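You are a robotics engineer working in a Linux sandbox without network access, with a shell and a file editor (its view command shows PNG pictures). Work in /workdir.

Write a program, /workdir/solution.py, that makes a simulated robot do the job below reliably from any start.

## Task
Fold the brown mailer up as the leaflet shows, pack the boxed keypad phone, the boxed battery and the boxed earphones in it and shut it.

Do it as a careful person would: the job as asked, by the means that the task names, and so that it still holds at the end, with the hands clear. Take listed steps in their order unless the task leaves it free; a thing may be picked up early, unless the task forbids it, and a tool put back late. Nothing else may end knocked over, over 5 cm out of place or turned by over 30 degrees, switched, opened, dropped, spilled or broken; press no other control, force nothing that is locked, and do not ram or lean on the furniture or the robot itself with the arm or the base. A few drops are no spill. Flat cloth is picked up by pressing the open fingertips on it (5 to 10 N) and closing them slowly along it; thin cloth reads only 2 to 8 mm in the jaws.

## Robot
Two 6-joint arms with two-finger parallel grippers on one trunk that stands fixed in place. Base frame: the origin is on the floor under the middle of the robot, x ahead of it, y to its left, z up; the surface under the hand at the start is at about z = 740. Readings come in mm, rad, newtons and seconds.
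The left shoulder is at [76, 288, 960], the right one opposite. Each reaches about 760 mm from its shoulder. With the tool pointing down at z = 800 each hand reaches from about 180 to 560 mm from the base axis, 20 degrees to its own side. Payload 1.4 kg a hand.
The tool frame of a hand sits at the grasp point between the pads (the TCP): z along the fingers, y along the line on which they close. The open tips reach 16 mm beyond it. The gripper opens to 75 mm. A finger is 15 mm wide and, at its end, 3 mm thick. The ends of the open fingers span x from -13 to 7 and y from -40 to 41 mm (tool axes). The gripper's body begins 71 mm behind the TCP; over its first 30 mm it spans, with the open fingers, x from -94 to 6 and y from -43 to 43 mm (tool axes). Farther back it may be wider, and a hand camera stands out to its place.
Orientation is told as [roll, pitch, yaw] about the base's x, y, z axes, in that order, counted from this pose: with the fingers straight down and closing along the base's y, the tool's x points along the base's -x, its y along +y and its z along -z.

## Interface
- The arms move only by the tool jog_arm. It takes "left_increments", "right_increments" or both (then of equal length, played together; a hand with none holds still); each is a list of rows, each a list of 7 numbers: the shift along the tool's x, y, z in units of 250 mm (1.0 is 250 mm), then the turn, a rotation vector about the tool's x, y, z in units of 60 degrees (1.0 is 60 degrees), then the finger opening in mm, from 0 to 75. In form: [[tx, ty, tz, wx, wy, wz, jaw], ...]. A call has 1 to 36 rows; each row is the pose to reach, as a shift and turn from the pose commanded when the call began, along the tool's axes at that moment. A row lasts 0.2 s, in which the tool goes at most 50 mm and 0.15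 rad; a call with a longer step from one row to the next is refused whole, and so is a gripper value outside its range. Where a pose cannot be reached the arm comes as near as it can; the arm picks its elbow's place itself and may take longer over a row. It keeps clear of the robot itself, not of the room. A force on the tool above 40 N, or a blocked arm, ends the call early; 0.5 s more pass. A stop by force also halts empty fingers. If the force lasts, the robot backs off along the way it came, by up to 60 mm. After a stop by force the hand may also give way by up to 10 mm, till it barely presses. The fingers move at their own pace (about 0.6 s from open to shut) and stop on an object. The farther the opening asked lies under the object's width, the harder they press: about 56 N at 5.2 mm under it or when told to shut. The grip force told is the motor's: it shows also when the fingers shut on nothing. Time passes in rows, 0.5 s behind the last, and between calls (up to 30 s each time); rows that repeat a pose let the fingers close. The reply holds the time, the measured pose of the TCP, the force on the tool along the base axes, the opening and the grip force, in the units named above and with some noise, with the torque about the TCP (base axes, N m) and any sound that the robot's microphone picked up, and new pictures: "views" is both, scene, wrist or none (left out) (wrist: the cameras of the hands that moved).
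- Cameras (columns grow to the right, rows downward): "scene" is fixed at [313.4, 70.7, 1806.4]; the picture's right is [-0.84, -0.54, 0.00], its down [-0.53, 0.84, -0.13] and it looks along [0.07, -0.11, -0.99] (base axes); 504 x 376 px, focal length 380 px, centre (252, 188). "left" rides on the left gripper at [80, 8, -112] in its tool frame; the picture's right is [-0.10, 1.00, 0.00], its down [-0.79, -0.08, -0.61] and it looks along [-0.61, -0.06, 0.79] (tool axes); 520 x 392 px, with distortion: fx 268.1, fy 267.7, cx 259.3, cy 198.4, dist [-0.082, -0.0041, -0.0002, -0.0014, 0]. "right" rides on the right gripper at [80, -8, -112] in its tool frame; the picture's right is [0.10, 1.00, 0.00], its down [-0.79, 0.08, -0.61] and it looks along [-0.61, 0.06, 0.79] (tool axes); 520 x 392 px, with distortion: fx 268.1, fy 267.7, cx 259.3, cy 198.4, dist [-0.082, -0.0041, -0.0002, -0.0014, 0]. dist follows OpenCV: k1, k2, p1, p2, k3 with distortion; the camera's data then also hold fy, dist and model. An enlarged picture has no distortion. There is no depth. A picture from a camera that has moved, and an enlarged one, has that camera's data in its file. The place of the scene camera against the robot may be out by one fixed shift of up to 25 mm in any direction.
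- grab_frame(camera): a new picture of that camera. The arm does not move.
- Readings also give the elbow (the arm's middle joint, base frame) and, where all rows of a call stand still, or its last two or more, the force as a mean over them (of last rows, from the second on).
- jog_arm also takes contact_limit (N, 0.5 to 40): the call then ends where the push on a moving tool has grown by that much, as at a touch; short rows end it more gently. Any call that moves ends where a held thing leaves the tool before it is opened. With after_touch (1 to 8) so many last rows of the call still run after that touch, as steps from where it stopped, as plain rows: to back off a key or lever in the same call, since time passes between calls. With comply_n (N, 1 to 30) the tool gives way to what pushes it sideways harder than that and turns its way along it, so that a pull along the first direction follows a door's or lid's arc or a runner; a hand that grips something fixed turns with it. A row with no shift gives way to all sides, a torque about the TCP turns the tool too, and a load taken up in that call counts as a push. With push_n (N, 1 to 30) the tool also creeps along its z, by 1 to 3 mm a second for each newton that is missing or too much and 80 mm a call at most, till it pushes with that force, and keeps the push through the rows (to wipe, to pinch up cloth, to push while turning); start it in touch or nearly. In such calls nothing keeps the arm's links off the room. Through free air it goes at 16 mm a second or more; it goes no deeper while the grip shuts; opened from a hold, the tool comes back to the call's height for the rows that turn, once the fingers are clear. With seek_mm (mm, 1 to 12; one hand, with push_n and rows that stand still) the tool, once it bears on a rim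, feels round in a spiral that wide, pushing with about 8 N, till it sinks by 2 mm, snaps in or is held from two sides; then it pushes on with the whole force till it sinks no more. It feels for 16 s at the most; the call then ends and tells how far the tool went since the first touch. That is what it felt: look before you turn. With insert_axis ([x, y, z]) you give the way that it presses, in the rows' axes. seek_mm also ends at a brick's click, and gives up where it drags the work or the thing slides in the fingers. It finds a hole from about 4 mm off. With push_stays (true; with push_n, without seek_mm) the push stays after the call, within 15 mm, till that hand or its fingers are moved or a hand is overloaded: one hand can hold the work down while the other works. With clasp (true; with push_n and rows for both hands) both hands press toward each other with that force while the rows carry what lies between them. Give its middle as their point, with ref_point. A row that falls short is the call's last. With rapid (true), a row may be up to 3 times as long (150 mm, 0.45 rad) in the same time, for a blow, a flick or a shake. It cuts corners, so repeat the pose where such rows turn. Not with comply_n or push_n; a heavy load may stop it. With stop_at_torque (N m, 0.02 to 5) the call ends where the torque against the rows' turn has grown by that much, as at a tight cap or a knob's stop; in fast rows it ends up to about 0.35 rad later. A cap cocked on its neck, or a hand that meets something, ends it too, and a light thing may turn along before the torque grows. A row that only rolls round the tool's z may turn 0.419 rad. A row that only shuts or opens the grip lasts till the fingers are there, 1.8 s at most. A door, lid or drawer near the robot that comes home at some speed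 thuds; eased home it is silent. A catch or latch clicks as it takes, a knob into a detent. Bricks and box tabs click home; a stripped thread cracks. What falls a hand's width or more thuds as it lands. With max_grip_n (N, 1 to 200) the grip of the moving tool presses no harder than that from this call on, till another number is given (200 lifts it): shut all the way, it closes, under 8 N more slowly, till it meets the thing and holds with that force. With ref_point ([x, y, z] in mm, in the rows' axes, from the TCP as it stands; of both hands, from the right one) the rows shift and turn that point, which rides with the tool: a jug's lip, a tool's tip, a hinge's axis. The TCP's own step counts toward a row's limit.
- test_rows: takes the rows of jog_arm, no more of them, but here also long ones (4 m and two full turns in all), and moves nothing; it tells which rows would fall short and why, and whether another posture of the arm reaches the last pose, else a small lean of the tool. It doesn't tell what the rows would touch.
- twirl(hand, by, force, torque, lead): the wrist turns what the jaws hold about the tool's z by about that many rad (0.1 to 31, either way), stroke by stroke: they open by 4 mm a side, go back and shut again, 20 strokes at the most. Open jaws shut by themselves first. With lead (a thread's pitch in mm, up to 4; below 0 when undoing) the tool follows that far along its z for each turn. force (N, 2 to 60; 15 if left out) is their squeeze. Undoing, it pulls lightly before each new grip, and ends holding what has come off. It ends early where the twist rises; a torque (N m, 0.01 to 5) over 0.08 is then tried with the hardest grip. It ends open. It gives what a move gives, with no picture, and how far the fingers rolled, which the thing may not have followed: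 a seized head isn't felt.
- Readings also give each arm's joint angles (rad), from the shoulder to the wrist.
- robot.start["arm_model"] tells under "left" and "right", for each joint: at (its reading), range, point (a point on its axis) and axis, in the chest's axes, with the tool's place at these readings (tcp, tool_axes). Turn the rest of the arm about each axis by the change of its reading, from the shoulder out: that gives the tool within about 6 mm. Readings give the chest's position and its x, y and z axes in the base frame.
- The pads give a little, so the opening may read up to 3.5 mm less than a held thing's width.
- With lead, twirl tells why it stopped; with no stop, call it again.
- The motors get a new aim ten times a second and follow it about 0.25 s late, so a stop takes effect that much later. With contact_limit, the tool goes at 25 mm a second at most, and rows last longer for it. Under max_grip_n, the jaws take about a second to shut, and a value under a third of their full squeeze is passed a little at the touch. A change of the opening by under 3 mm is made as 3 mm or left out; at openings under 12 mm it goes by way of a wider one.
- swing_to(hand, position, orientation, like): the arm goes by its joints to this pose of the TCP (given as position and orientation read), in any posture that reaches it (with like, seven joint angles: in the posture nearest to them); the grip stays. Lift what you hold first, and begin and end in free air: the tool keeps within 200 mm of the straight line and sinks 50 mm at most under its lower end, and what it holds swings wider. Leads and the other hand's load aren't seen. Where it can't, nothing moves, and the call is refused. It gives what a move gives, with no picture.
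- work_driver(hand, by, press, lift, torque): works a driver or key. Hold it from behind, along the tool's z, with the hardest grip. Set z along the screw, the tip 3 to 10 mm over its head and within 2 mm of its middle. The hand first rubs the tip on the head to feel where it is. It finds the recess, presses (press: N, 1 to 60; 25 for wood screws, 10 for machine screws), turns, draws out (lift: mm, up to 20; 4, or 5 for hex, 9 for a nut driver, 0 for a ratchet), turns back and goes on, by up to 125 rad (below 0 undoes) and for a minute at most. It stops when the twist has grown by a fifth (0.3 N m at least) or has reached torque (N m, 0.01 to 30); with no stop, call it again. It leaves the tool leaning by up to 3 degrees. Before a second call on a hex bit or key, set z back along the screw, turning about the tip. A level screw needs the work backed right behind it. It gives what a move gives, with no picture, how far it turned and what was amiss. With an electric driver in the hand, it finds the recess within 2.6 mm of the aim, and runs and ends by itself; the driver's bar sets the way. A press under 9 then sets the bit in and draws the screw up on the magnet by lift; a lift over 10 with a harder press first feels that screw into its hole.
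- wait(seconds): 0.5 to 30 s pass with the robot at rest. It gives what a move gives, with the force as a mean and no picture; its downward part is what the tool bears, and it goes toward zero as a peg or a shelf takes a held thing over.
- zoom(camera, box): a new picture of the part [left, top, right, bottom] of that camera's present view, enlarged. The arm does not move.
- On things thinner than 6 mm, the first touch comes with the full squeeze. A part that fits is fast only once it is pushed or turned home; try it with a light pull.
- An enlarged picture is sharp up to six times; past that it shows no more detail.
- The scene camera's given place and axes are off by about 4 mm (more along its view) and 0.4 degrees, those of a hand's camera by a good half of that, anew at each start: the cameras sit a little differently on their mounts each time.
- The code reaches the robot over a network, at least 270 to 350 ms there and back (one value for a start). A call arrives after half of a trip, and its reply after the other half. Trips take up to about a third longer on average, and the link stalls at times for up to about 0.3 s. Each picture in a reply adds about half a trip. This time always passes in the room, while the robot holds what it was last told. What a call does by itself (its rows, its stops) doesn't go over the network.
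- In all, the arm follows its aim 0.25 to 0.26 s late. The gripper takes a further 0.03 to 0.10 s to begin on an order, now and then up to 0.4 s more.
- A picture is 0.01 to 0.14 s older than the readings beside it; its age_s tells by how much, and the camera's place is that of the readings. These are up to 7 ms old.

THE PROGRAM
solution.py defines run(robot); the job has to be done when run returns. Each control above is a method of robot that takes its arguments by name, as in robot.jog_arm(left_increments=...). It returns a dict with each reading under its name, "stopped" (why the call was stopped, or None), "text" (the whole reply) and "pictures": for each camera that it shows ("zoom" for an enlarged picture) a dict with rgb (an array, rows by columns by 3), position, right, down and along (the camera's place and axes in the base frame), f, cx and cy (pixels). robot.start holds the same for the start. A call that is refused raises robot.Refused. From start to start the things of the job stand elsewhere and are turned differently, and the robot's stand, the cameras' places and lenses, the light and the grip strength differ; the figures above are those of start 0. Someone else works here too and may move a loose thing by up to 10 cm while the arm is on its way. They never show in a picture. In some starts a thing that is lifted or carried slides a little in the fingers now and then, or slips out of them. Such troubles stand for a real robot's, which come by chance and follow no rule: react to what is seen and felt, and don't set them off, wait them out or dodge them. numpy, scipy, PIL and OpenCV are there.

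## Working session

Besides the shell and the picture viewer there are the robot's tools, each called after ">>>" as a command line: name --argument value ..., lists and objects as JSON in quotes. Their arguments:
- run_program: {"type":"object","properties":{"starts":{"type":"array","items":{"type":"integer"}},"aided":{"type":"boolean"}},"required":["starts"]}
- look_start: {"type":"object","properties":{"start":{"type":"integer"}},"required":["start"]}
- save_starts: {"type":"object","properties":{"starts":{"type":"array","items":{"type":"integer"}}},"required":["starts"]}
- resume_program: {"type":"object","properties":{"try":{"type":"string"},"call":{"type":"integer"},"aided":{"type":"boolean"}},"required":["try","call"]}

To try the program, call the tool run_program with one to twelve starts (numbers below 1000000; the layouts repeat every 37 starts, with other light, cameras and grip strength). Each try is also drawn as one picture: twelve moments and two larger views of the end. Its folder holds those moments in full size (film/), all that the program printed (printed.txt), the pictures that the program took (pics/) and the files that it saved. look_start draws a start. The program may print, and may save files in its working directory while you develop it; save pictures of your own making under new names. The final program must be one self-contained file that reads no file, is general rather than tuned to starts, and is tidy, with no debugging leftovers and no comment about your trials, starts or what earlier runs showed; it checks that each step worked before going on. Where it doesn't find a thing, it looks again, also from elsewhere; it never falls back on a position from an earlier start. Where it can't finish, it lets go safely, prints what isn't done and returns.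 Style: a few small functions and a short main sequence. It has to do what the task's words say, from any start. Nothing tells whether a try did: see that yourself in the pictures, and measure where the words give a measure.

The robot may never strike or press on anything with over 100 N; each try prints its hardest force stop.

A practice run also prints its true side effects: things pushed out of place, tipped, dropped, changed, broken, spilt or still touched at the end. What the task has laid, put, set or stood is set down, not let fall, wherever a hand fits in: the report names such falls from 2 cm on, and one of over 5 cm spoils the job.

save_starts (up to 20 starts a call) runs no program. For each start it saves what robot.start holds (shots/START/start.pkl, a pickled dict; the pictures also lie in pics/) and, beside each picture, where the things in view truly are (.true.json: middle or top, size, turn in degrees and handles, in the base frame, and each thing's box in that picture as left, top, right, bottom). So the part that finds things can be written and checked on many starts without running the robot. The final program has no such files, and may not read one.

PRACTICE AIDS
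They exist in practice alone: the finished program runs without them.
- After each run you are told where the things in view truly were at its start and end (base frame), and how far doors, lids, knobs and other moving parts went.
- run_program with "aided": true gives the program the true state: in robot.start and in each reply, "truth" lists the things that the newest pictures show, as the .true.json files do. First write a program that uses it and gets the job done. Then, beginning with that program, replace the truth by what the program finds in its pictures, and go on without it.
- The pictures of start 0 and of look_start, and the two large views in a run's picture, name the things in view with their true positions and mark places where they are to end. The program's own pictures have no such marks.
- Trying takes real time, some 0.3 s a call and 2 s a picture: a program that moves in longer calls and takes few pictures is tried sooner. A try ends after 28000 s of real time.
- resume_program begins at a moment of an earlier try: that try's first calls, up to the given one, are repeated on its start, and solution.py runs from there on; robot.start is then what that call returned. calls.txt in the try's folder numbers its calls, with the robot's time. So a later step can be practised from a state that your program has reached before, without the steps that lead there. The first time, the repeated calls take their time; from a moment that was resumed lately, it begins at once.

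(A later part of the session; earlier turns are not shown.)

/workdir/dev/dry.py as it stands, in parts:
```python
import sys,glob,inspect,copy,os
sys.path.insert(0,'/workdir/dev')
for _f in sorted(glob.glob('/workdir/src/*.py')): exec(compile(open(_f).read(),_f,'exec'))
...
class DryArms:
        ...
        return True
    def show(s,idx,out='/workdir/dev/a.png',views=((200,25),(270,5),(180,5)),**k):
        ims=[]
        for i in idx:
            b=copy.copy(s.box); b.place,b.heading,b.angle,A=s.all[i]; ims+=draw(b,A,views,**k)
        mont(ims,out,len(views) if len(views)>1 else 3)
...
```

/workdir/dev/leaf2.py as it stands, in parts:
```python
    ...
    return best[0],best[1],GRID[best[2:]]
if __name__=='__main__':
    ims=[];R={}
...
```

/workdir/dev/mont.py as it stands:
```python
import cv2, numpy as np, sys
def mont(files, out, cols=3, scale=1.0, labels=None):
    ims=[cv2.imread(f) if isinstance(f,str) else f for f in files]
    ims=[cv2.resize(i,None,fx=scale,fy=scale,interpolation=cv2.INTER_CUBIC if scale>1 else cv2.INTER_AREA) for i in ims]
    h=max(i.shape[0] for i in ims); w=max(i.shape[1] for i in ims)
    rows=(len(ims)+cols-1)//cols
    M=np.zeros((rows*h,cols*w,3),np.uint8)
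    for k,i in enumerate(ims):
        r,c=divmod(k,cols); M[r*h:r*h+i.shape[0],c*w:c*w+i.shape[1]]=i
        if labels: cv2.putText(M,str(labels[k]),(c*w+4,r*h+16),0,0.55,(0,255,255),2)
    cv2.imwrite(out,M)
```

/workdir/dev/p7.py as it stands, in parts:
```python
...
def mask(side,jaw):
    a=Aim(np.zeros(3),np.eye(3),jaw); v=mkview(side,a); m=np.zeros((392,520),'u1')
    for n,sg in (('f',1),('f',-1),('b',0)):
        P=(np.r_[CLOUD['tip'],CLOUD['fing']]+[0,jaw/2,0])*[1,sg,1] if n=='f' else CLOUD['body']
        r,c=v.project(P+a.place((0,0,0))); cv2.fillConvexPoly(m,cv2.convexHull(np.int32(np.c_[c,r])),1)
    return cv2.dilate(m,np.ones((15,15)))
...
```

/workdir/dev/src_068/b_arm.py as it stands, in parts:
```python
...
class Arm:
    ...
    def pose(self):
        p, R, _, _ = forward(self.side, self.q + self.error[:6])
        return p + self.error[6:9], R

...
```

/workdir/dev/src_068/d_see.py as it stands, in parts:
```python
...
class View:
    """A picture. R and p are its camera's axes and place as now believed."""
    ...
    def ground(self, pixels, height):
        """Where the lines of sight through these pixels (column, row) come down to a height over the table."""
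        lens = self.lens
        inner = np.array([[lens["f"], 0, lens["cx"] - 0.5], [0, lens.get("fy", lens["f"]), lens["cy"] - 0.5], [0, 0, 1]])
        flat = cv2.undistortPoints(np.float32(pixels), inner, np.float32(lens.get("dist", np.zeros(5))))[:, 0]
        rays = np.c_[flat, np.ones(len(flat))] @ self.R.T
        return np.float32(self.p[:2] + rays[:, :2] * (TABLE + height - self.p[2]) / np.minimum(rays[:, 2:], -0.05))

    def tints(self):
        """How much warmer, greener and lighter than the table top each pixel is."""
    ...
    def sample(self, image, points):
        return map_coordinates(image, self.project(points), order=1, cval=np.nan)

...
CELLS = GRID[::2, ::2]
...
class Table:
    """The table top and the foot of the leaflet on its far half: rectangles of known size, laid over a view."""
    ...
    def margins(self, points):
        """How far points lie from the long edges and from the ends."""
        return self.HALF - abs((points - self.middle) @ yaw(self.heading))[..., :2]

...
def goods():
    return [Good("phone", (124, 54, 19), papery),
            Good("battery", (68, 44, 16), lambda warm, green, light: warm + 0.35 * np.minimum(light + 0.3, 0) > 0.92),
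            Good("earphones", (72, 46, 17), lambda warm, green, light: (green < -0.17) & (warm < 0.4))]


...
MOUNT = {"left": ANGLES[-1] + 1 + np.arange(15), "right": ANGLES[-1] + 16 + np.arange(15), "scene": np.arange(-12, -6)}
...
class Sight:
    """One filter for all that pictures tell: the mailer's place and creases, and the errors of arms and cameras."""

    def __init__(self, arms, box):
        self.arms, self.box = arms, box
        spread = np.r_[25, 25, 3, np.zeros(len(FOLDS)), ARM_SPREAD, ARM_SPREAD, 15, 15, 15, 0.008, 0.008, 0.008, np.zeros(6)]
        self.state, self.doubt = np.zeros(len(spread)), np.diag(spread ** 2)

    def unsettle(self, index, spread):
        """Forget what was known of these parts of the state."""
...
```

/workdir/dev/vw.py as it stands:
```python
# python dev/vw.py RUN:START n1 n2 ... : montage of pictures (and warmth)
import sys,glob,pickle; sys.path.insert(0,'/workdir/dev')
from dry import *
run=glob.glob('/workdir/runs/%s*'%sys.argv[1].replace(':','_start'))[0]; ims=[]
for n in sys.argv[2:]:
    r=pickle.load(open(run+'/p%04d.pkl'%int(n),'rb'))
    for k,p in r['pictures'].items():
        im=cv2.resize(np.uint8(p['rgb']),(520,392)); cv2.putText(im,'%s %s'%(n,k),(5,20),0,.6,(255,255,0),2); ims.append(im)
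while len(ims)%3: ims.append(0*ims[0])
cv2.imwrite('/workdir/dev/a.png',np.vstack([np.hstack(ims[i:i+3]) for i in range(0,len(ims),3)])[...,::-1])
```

```bash
cd /workdir; cat dev/clear.py | head -70; cat > /tmp/tb.py <<'E'
import sys,pickle; sys.path.insert(0,'/workdir/dev')
from dry import *
ims=[]
for s in (27,23,25):
    run=f'/workdir/runs/068_start{s}'; r=pickle.load(open(run+'/p0012.pkl','rb')); v=View(r['pictures']['scene']); t=Table(v); print(s,t.heading,t.middle,t.leaflet)
    warm,green,light=(v.sample(x,CELLS) for x in v.tints())
    im=np.nan_to_num(np.stack([v.sample(v.rgb[...,c],CELLS) for c in (2,1,0)],-1)).astype(np.uint8); m=np.uint8(255*(warm<.15))[...,None].repeat(3,2); m[abs(t.margins(CELLS).min(-1))<5]=(0,0,255)
    ims.append(np.vstack([im[::-1,::-1],m[::-1,::-1]]))
cv2.imwrite('/workdir/dev/a.png',cv2.resize(np.hstack(ims),None,fx=2.5,fy=2.5))
E
python /tmp/tb.py
```

```text
# offline clearance model; exec'd after the src files
from scipy.ndimage import distance_transform_edt as _edt
_F={}
for _k,_o in OUTLINES.items():
    _m=np.zeros((1200,1400),'u1'); cv2.fillPoly(_m,[np.round((_o+[300,300])*2*16).astype('i4')],1,8,4); _F[_k]=(_edt(1-_m)/2).astype('f4')
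def _cloud():
    C={}
    P=[]
    for z in np.r_[16:-20:-2.,-20:-58:-3.]:
        xb=np.interp(z,[-58,-47,-35,-20,0,16],[-94,-92,-55,-37,-17,-4.5]); th=np.interp(z,[-58,-55,-20,0,16],[24,24,10,5,2.5])
        for x in np.linspace(xb,7,max(4,int((7-xb)/4))): P+=[(x,0,z),(x,th,z)]
        for y in np.linspace(0,th,max(2,int(th/3))): P+=[(xb,y,z),(7,y,z)]
    P=np.array(P); C['tip']=P[P[:,2]>=8]; C['fing']=P[P[:,2]<8]
    g=np.mgrid[-94:7.1:20j,-45:45:19j,-85:-60:6j].reshape(3,-1).T
    C['body']=g[(abs(g[:,0]+43.5)>50)|(abs(g[:,1])>44)|(g[:,2]>-61)]
    a=np.linspace(0,2*np.pi,28,endpoint=False)
    C['motor']=np.array([(-44+30*np.cos(t),30*np.sin(t),z) for t in a for z in np.arange(-200,-85,6.)])
    C['cam']=np.r_[[(x,y,-121+z) for x in np.arange(-14,70,4.) for y in(-7,7) for z in(-6,6)],np.mgrid[66:96:7j,-18:18:7j,-136:-106:7j].reshape(3,-1).T]
    return C
CLOUD=_cloud()
def links(side,q):
    P=np.array([[60,300,919],[80,300,960],[80,300,1224],[20,300,1469],[-19.5,300,1543],[20,264.7,1543.]])*[1,side,1]
    A=np.array([[0,0,-side],[0,1,0],[0,1,0],[0,1,0],[-side,0,0],[0,1,0.]]); R=np.eye(3); p=np.zeros(3); out=[]
    for i,r in enumerate(rot(A*q[:,None])):
        p=p+R@(P[i]-r@P[i]); R=R@r; out.append((R,R@P[i]+p))
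    t,T=forward(side,q)[:2]; return out+[(T,t)]
CAPS=[(1,(0,0,0),(0,0,264),36),(2,(0,-20,0),(0,20,0),38),(2,(-58,0,40),(-60,0,230),32),(3,(0,-15,0),(0,15,0),34),(3,(-50,0,20),(-50,0,74),28),(3,(-65,0,74),(-20,0,74),30),
 (5,(0,50,0),(0,-35,0),31),(6,(-80,-32,-72),(-80,32,-72),16),(6,(-44,-32,-72),(-44,32,-72),16),(6,(-7,-32,-72),(-7,32,-72),16),(6,(-80,0,-95),(-80,0,-85),18),(6,(0,0,-121),(78,0,-121),8),(6,(80,0,-121),(80,0,-120),15),
 (7,(0,1,12),(-3,10,-55),5),(7,(-5,2,10),(-50,12,-42),6),(7,(-85,12,-56),(-3,12,-56),12)]
def caps(s,q,jaw):
    L=links(s,q); A=[];B=[];r=[];idx=[]
    for k,(l,a,b,rad) in enumerate(CAPS):
        for sg in ((1,-1) if l==7 else (s if l<6 else 1,)):
            R,p=L[min(l,6)]; f=lambda v:R@(np.array([v[0],sg*(v[1]+(jaw/2 if l==7 else 0)),v[2]]))+p
            A.append(f(a));B.append(f(b));r.append(rad);idx.append(k)
    return np.array(A),np.array(B),np.array(r),idx
def segdist(A,B,C,D):
    u=(B-A)[:,None];v=(D-C)[None];w=A[:,None]-C[None]
    a=(u*u).sum(-1);b=(u*v).sum(-1);c=(v*v).sum(-1);d=(u*w).sum(-1);e=(v*w).sum(-1)
    s=np.clip((b*e-c*d)/(a*c-b*b+1e-6),0,1);t=np.clip((b*s+e)/c,0,1);s=np.clip((b*t-d)/a,0,1)
    return np.linalg.norm(w+s[...,None]*u-t[...,None]*v,axis=-1)
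def armgap(ql,qr,jl,jr):
    A,B,r,i=caps(1,ql,jl);E,F,s,j=caps(-1,qr,jr);d=segdist(A,B,E,F)-r[:,None]-s[None]
    k=np.unravel_index(d.argmin(),d.shape);return d.min(),i[k[0]],j[k[1]]
def trunk(side,q,jaw):
    A,B,r,i=caps(side,q,jaw); P=A[4:]+(B-A)[4:]*np.linspace(0,1,6)[:,None,None]
    return (np.hypot(np.maximum(P[...,0]-163,0),np.maximum(P[...,2]-875,0))-r[4:]).min()
def q_true(side,a): return inverse(side,a.place((0,0,0)),a.R)
def q_cmd(side,a):
    q,m=q_true(side,a); p,R,P,A=forward(side,q); dq=(np.cross(A,a.point-P)@np.array(a.force,float)+A@np.array(a.torque,float))/STIFFNESS
    q=q+dq; return q,min(m,*(q-LOW),*(HIGH-q)),abs(dq).max()
def short(k): return ''.join(w[0] for w in k[0].split())+{0:k[0][1:3],1:'L',-1:'R'}[k[1]]
_C={}
def clearance(box,side,a,arm=True):
    """{(part,panel):distance}"""
    X=[];lab=[];rad=[];p=a.place((0,0,0))
    for n,P in CLOUD.items():
        if n in('tip','fing'): P=P+[0,a.jaw/2,0]; P=np.r_[P,P*[1,-1,1]]
        X.append(P@a.R.T+p); lab.append(n); rad.append(np.zeros(len(P)))
    if arm:
        A,B,r,i=caps(side,q_true(side,a)[0],0); t=np.linspace(0,1,12)[:,None,None]
        X.append((A[:7]+(B-A)[:7]*t).reshape(-1,3)); lab.append('arm'); rad.append(np.tile(r[:7],12))
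    ends=np.r_[0,np.cumsum([len(x) for x in X])[:-1]]; X=(np.concatenate(X)-box.place)@yaw(box.heading); rad=np.concatenate(rad)
    out={(n,'table'):d for n,d in zip(lab,np.minimum.reduceat(X[:,2]-rad,ends))}
    key=tuple(box.angle.values())
    if _C.get('k')!=key: _C.update(k=key,F={k:box.frame(*k) for k in OUTLINES})
    FR=_C['F']
    for k in OUTLINES:
        R,p=FR[k]; Y=(X-p)@R; I=np.clip(np.round((Y[:,:2]+300)*2).astype(int),0,[1399,1199])
        d2=_F[k][I[:,1],I[:,0]]; d=np.hypot(d2,np.maximum(abs(Y[:,2]-1.5)-1.5,0))-rad
27 -45 [ 548. -412.  740.] (np.int64(-51), array([ 652., -492.,  740.]))
23 -43 [ 548. -396.  740.] (np.int64(-39), array([ 652., -468.,  740.]))
25 -45 [ 596. -412.  740.] (np.int64(-49), array([ 708., -524.,  740.]))
```

View /workdir/dev/a.png

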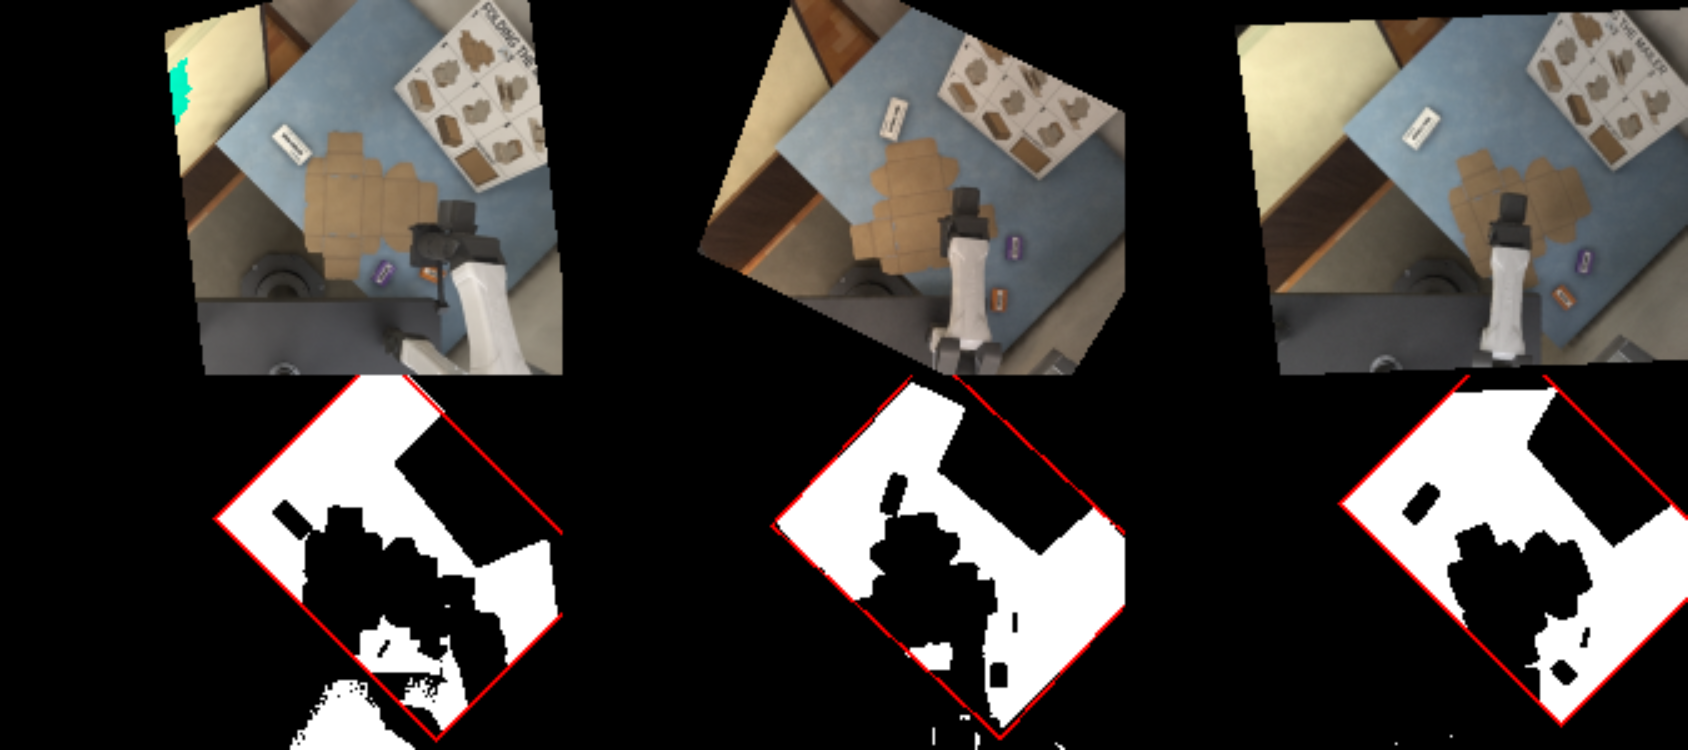

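```bash
cd /workdir; ls runs/068_start23/p00*.pkl | head -30 | xargs -n1 basename | tr '\n' ' '; cat > /tmp/tb.py <<'E'
import sys,pickle; sys.path.insert(0,'/workdir/dev')
from dry import *
def seen(run,n,cam,ck='s0'):
    d=pickle.load(open(f'{run}/ck_{ck}.pkl','rb')); r=pickle.load(open(run+'/p%04d.pkl'%n,'rb')); st=d['sight'][0]
    v=View(r['pictures'][cam]); v.R,v.p=v.pose(st[MOUNT['scene']]); return v
if __name__=='__main__':
  ims=[]
  v=seen('/workdir/runs/068_start27',12,'scene'); t=Table(v); print(t.heading,t.middle)
  warm,green,light=(v.sample(x,CELLS) for x in v.tints())
  im=np.nan_to_num(np.stack([v.sample(v.rgb[...,c],CELLS) for c in (2,1,0)],-1)).clip(0,255).astype(np.uint8); m=np.uint8(255*(warm<.15))[...,None].repeat(3,2); m[abs(t.margins(CELLS).min(-1))<5]=(0,0,255)
  g=lambda a,lo,hi:np.uint8(np.clip(np.nan_to_num((a-lo)/(hi-lo)),0,1)*255)[...,None].repeat(3,2)
  ims=[x[::-1,::-1] for x in (im,m,g(warm,-.3,.5),g(light,-2,.5),g(green,-.2,.2))]
  cv2.imwrite('/workdir/dev/a.png',cv2.resize(np.hstack(ims),None,fx=1.6,fy=1.6))
  for n in (16,17,33,34):
    try: v=seen('/workdir/runs/068_start23',n,'zoom')
    except Exception as e: print(n,e); continue
    T=v.tints(); P=np.array([[143+x,-497+y,756] for x in(-28,0,28) for y in (-17,17)],float); print(n,[v.sample(x,P).round(2) for x in T])
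E
python /tmp/tb.py; python dev/vw.py 068:23 16 17 18 21 24 >/dev/null 2>&1; cp dev/a.png dev/b.png; python /tmp/tb.py >/dev/null
```

```text
p0002.pkl p0003.pkl p0004.pkl p0005.pkl p0006.pkl p0007.pkl p0008.pkl p0009.pkl p0010.pkl p0012.pkl p0013.pkl p0014.pkl p0015.pkl p0016.pkl p0017.pkl p0018.pkl p0019.pkl p0020.pkl p0021.pkl p0022.pkl p0023.pkl p0024.pkl p0025.pkl p0026.pkl p0027.pkl p0028.pkl p0032.pkl p0033.pkl p0034.pkl p0035.pkl -56 [ 508. -332.  740.]
16 [array([ 0.73,  1.36,  1.15,  1.52, -0.02,  0.11], dtype=float32), array([-0.08,  0.02, -0.03,  0.08, -0.01, -0.04], dtype=float32), array([-0.41, -0.64, -0.39, -0.42, -0.36, -0.45], dtype=float32)]
17 [array([nan, nan, nan, nan, nan, nan], dtype=float32), array([nan, nan, nan, nan, nan, nan], dtype=float32), array([nan, nan, nan, nan, nan, nan], dtype=float32)]
33 [array([ 0.75,  1.28,  1.14,  1.49, -0.01,  0.08], dtype=float32), array([-0.07,  0.01, -0.03,  0.07, -0.01, -0.04], dtype=float32), array([-0.44, -0.63, -0.44, -0.44, -0.43, -0.51], dtype=float32)]
34 [array([nan, nan, nan, nan, nan, nan], dtype=float32), array([nan, nan, nan, nan, nan, nan], dtype=float32), array([nan, nan, nan, nan, nan, nan], dtype=float32)]
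```

View /workdir/dev/a.png

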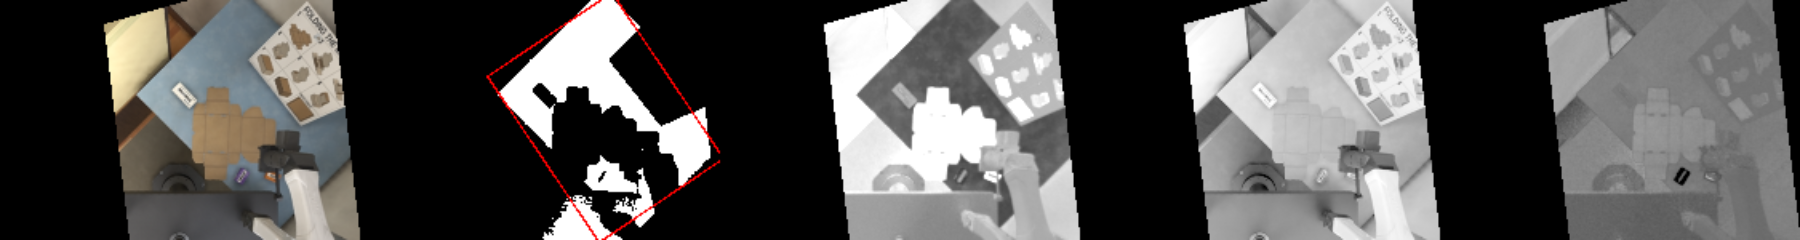

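View /workdir/dev/b.png

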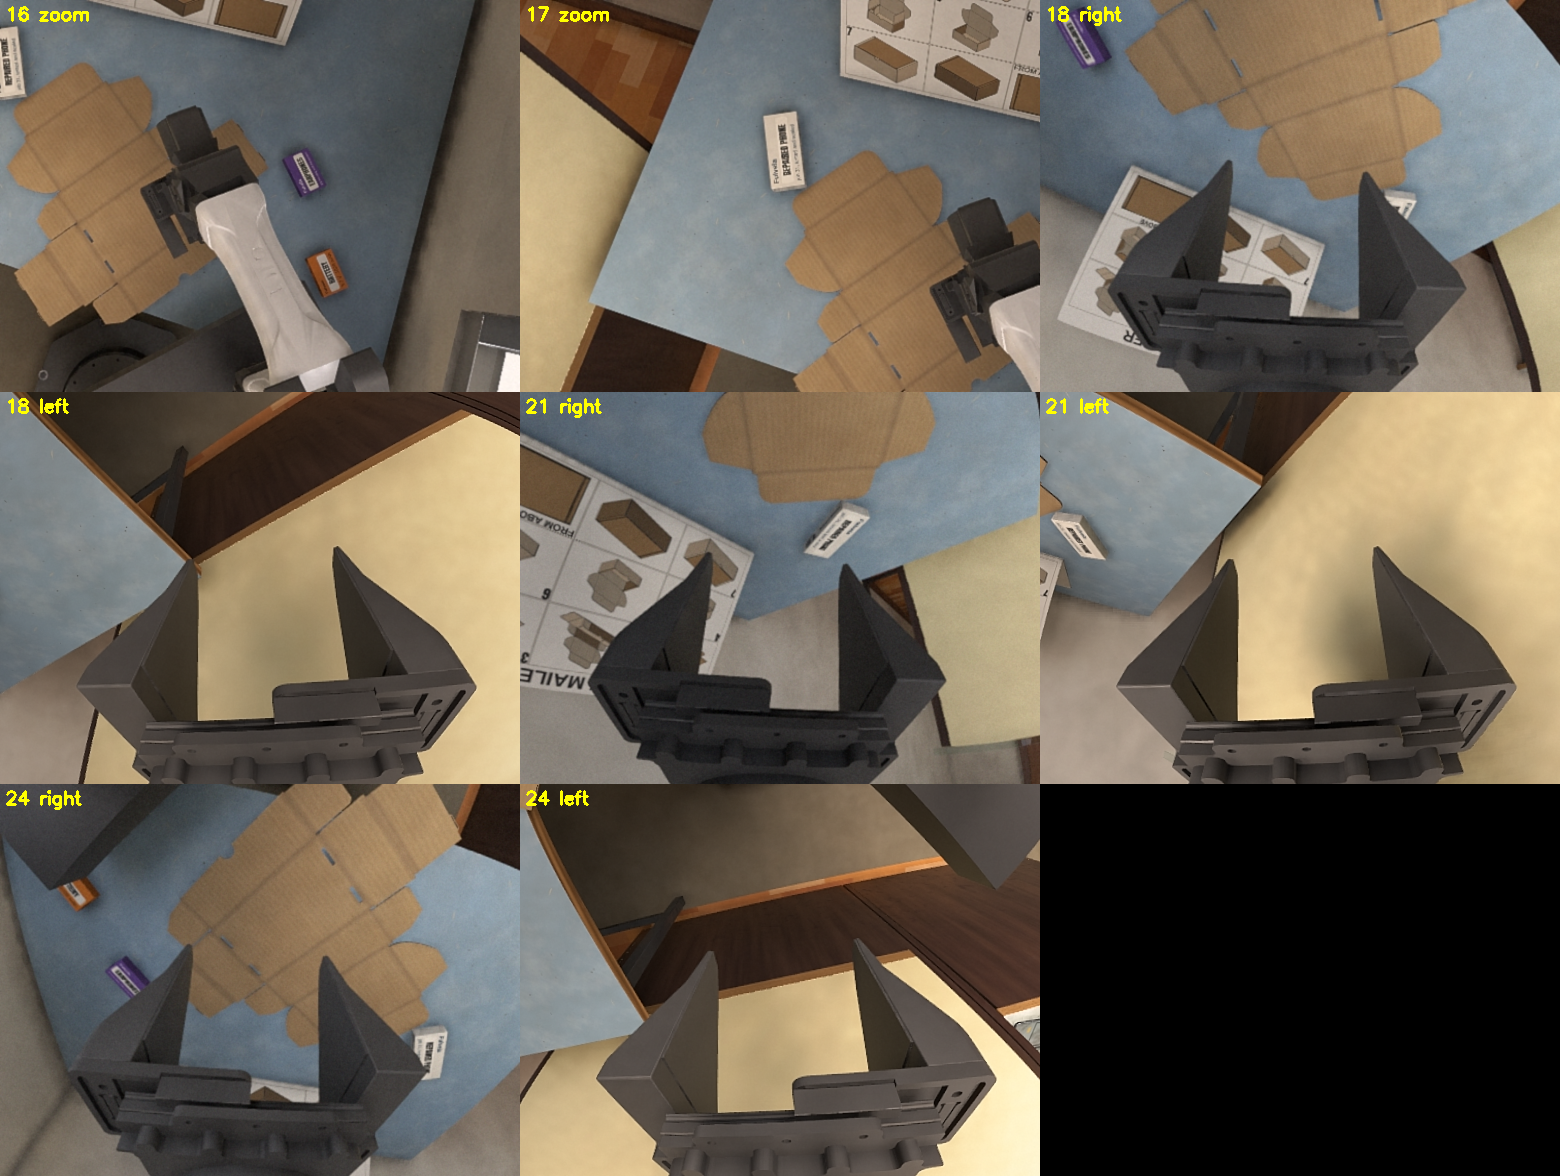

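```bash
cd /workdir; cat > /tmp/tb2.py <<'E'
import sys,pickle; sys.path.insert(0,'/workdir/dev'); sys.path.insert(0,'/tmp')
from dry import *
from tb import seen
v=seen('/workdir/runs/068_start23',16,'zoom'); g=goods()[1]
m=np.uint8(g.coloured(*v.tints())); mask=cv2.morphologyEx(m,cv2.MORPH_CLOSE,np.ones((5,5)))
for contour in cv2.findContours(mask, cv2.RETR_EXTERNAL, cv2.CHAIN_APPROX_SIMPLE)[0]:
    hull=cv2.convexHull(contour)
    if cv2.contourArea(hull)<100: continue
    foot, top = (cv2.convexHull(v.ground(hull, up)) for up in (0, 16)); area, shared = cv2.intersectConvexConvex(foot, top)
    if area>0: print(area,cv2.minAreaRect(shared))
im=np.uint8(v.rgb.clip(0,255))[...,::-1]; cv2.imwrite('/workdir/dev/a.png',cv2.resize(np.hstack([im,255*mask[...,None].repeat(3,2)]),None,fx=1.5,fy=1.5))
E
python /tmp/tb2.py
```

```text
795.0982055664062 ((133.37100219726562, -479.8105163574219), (13.626448631286621, 64.90123748779297), 82.73011016845703)
394.50262451171875 ((130.55459594726562, -511.21490478515625), (6.747043132781982, 64.38776397705078), 86.13428497314453)
```

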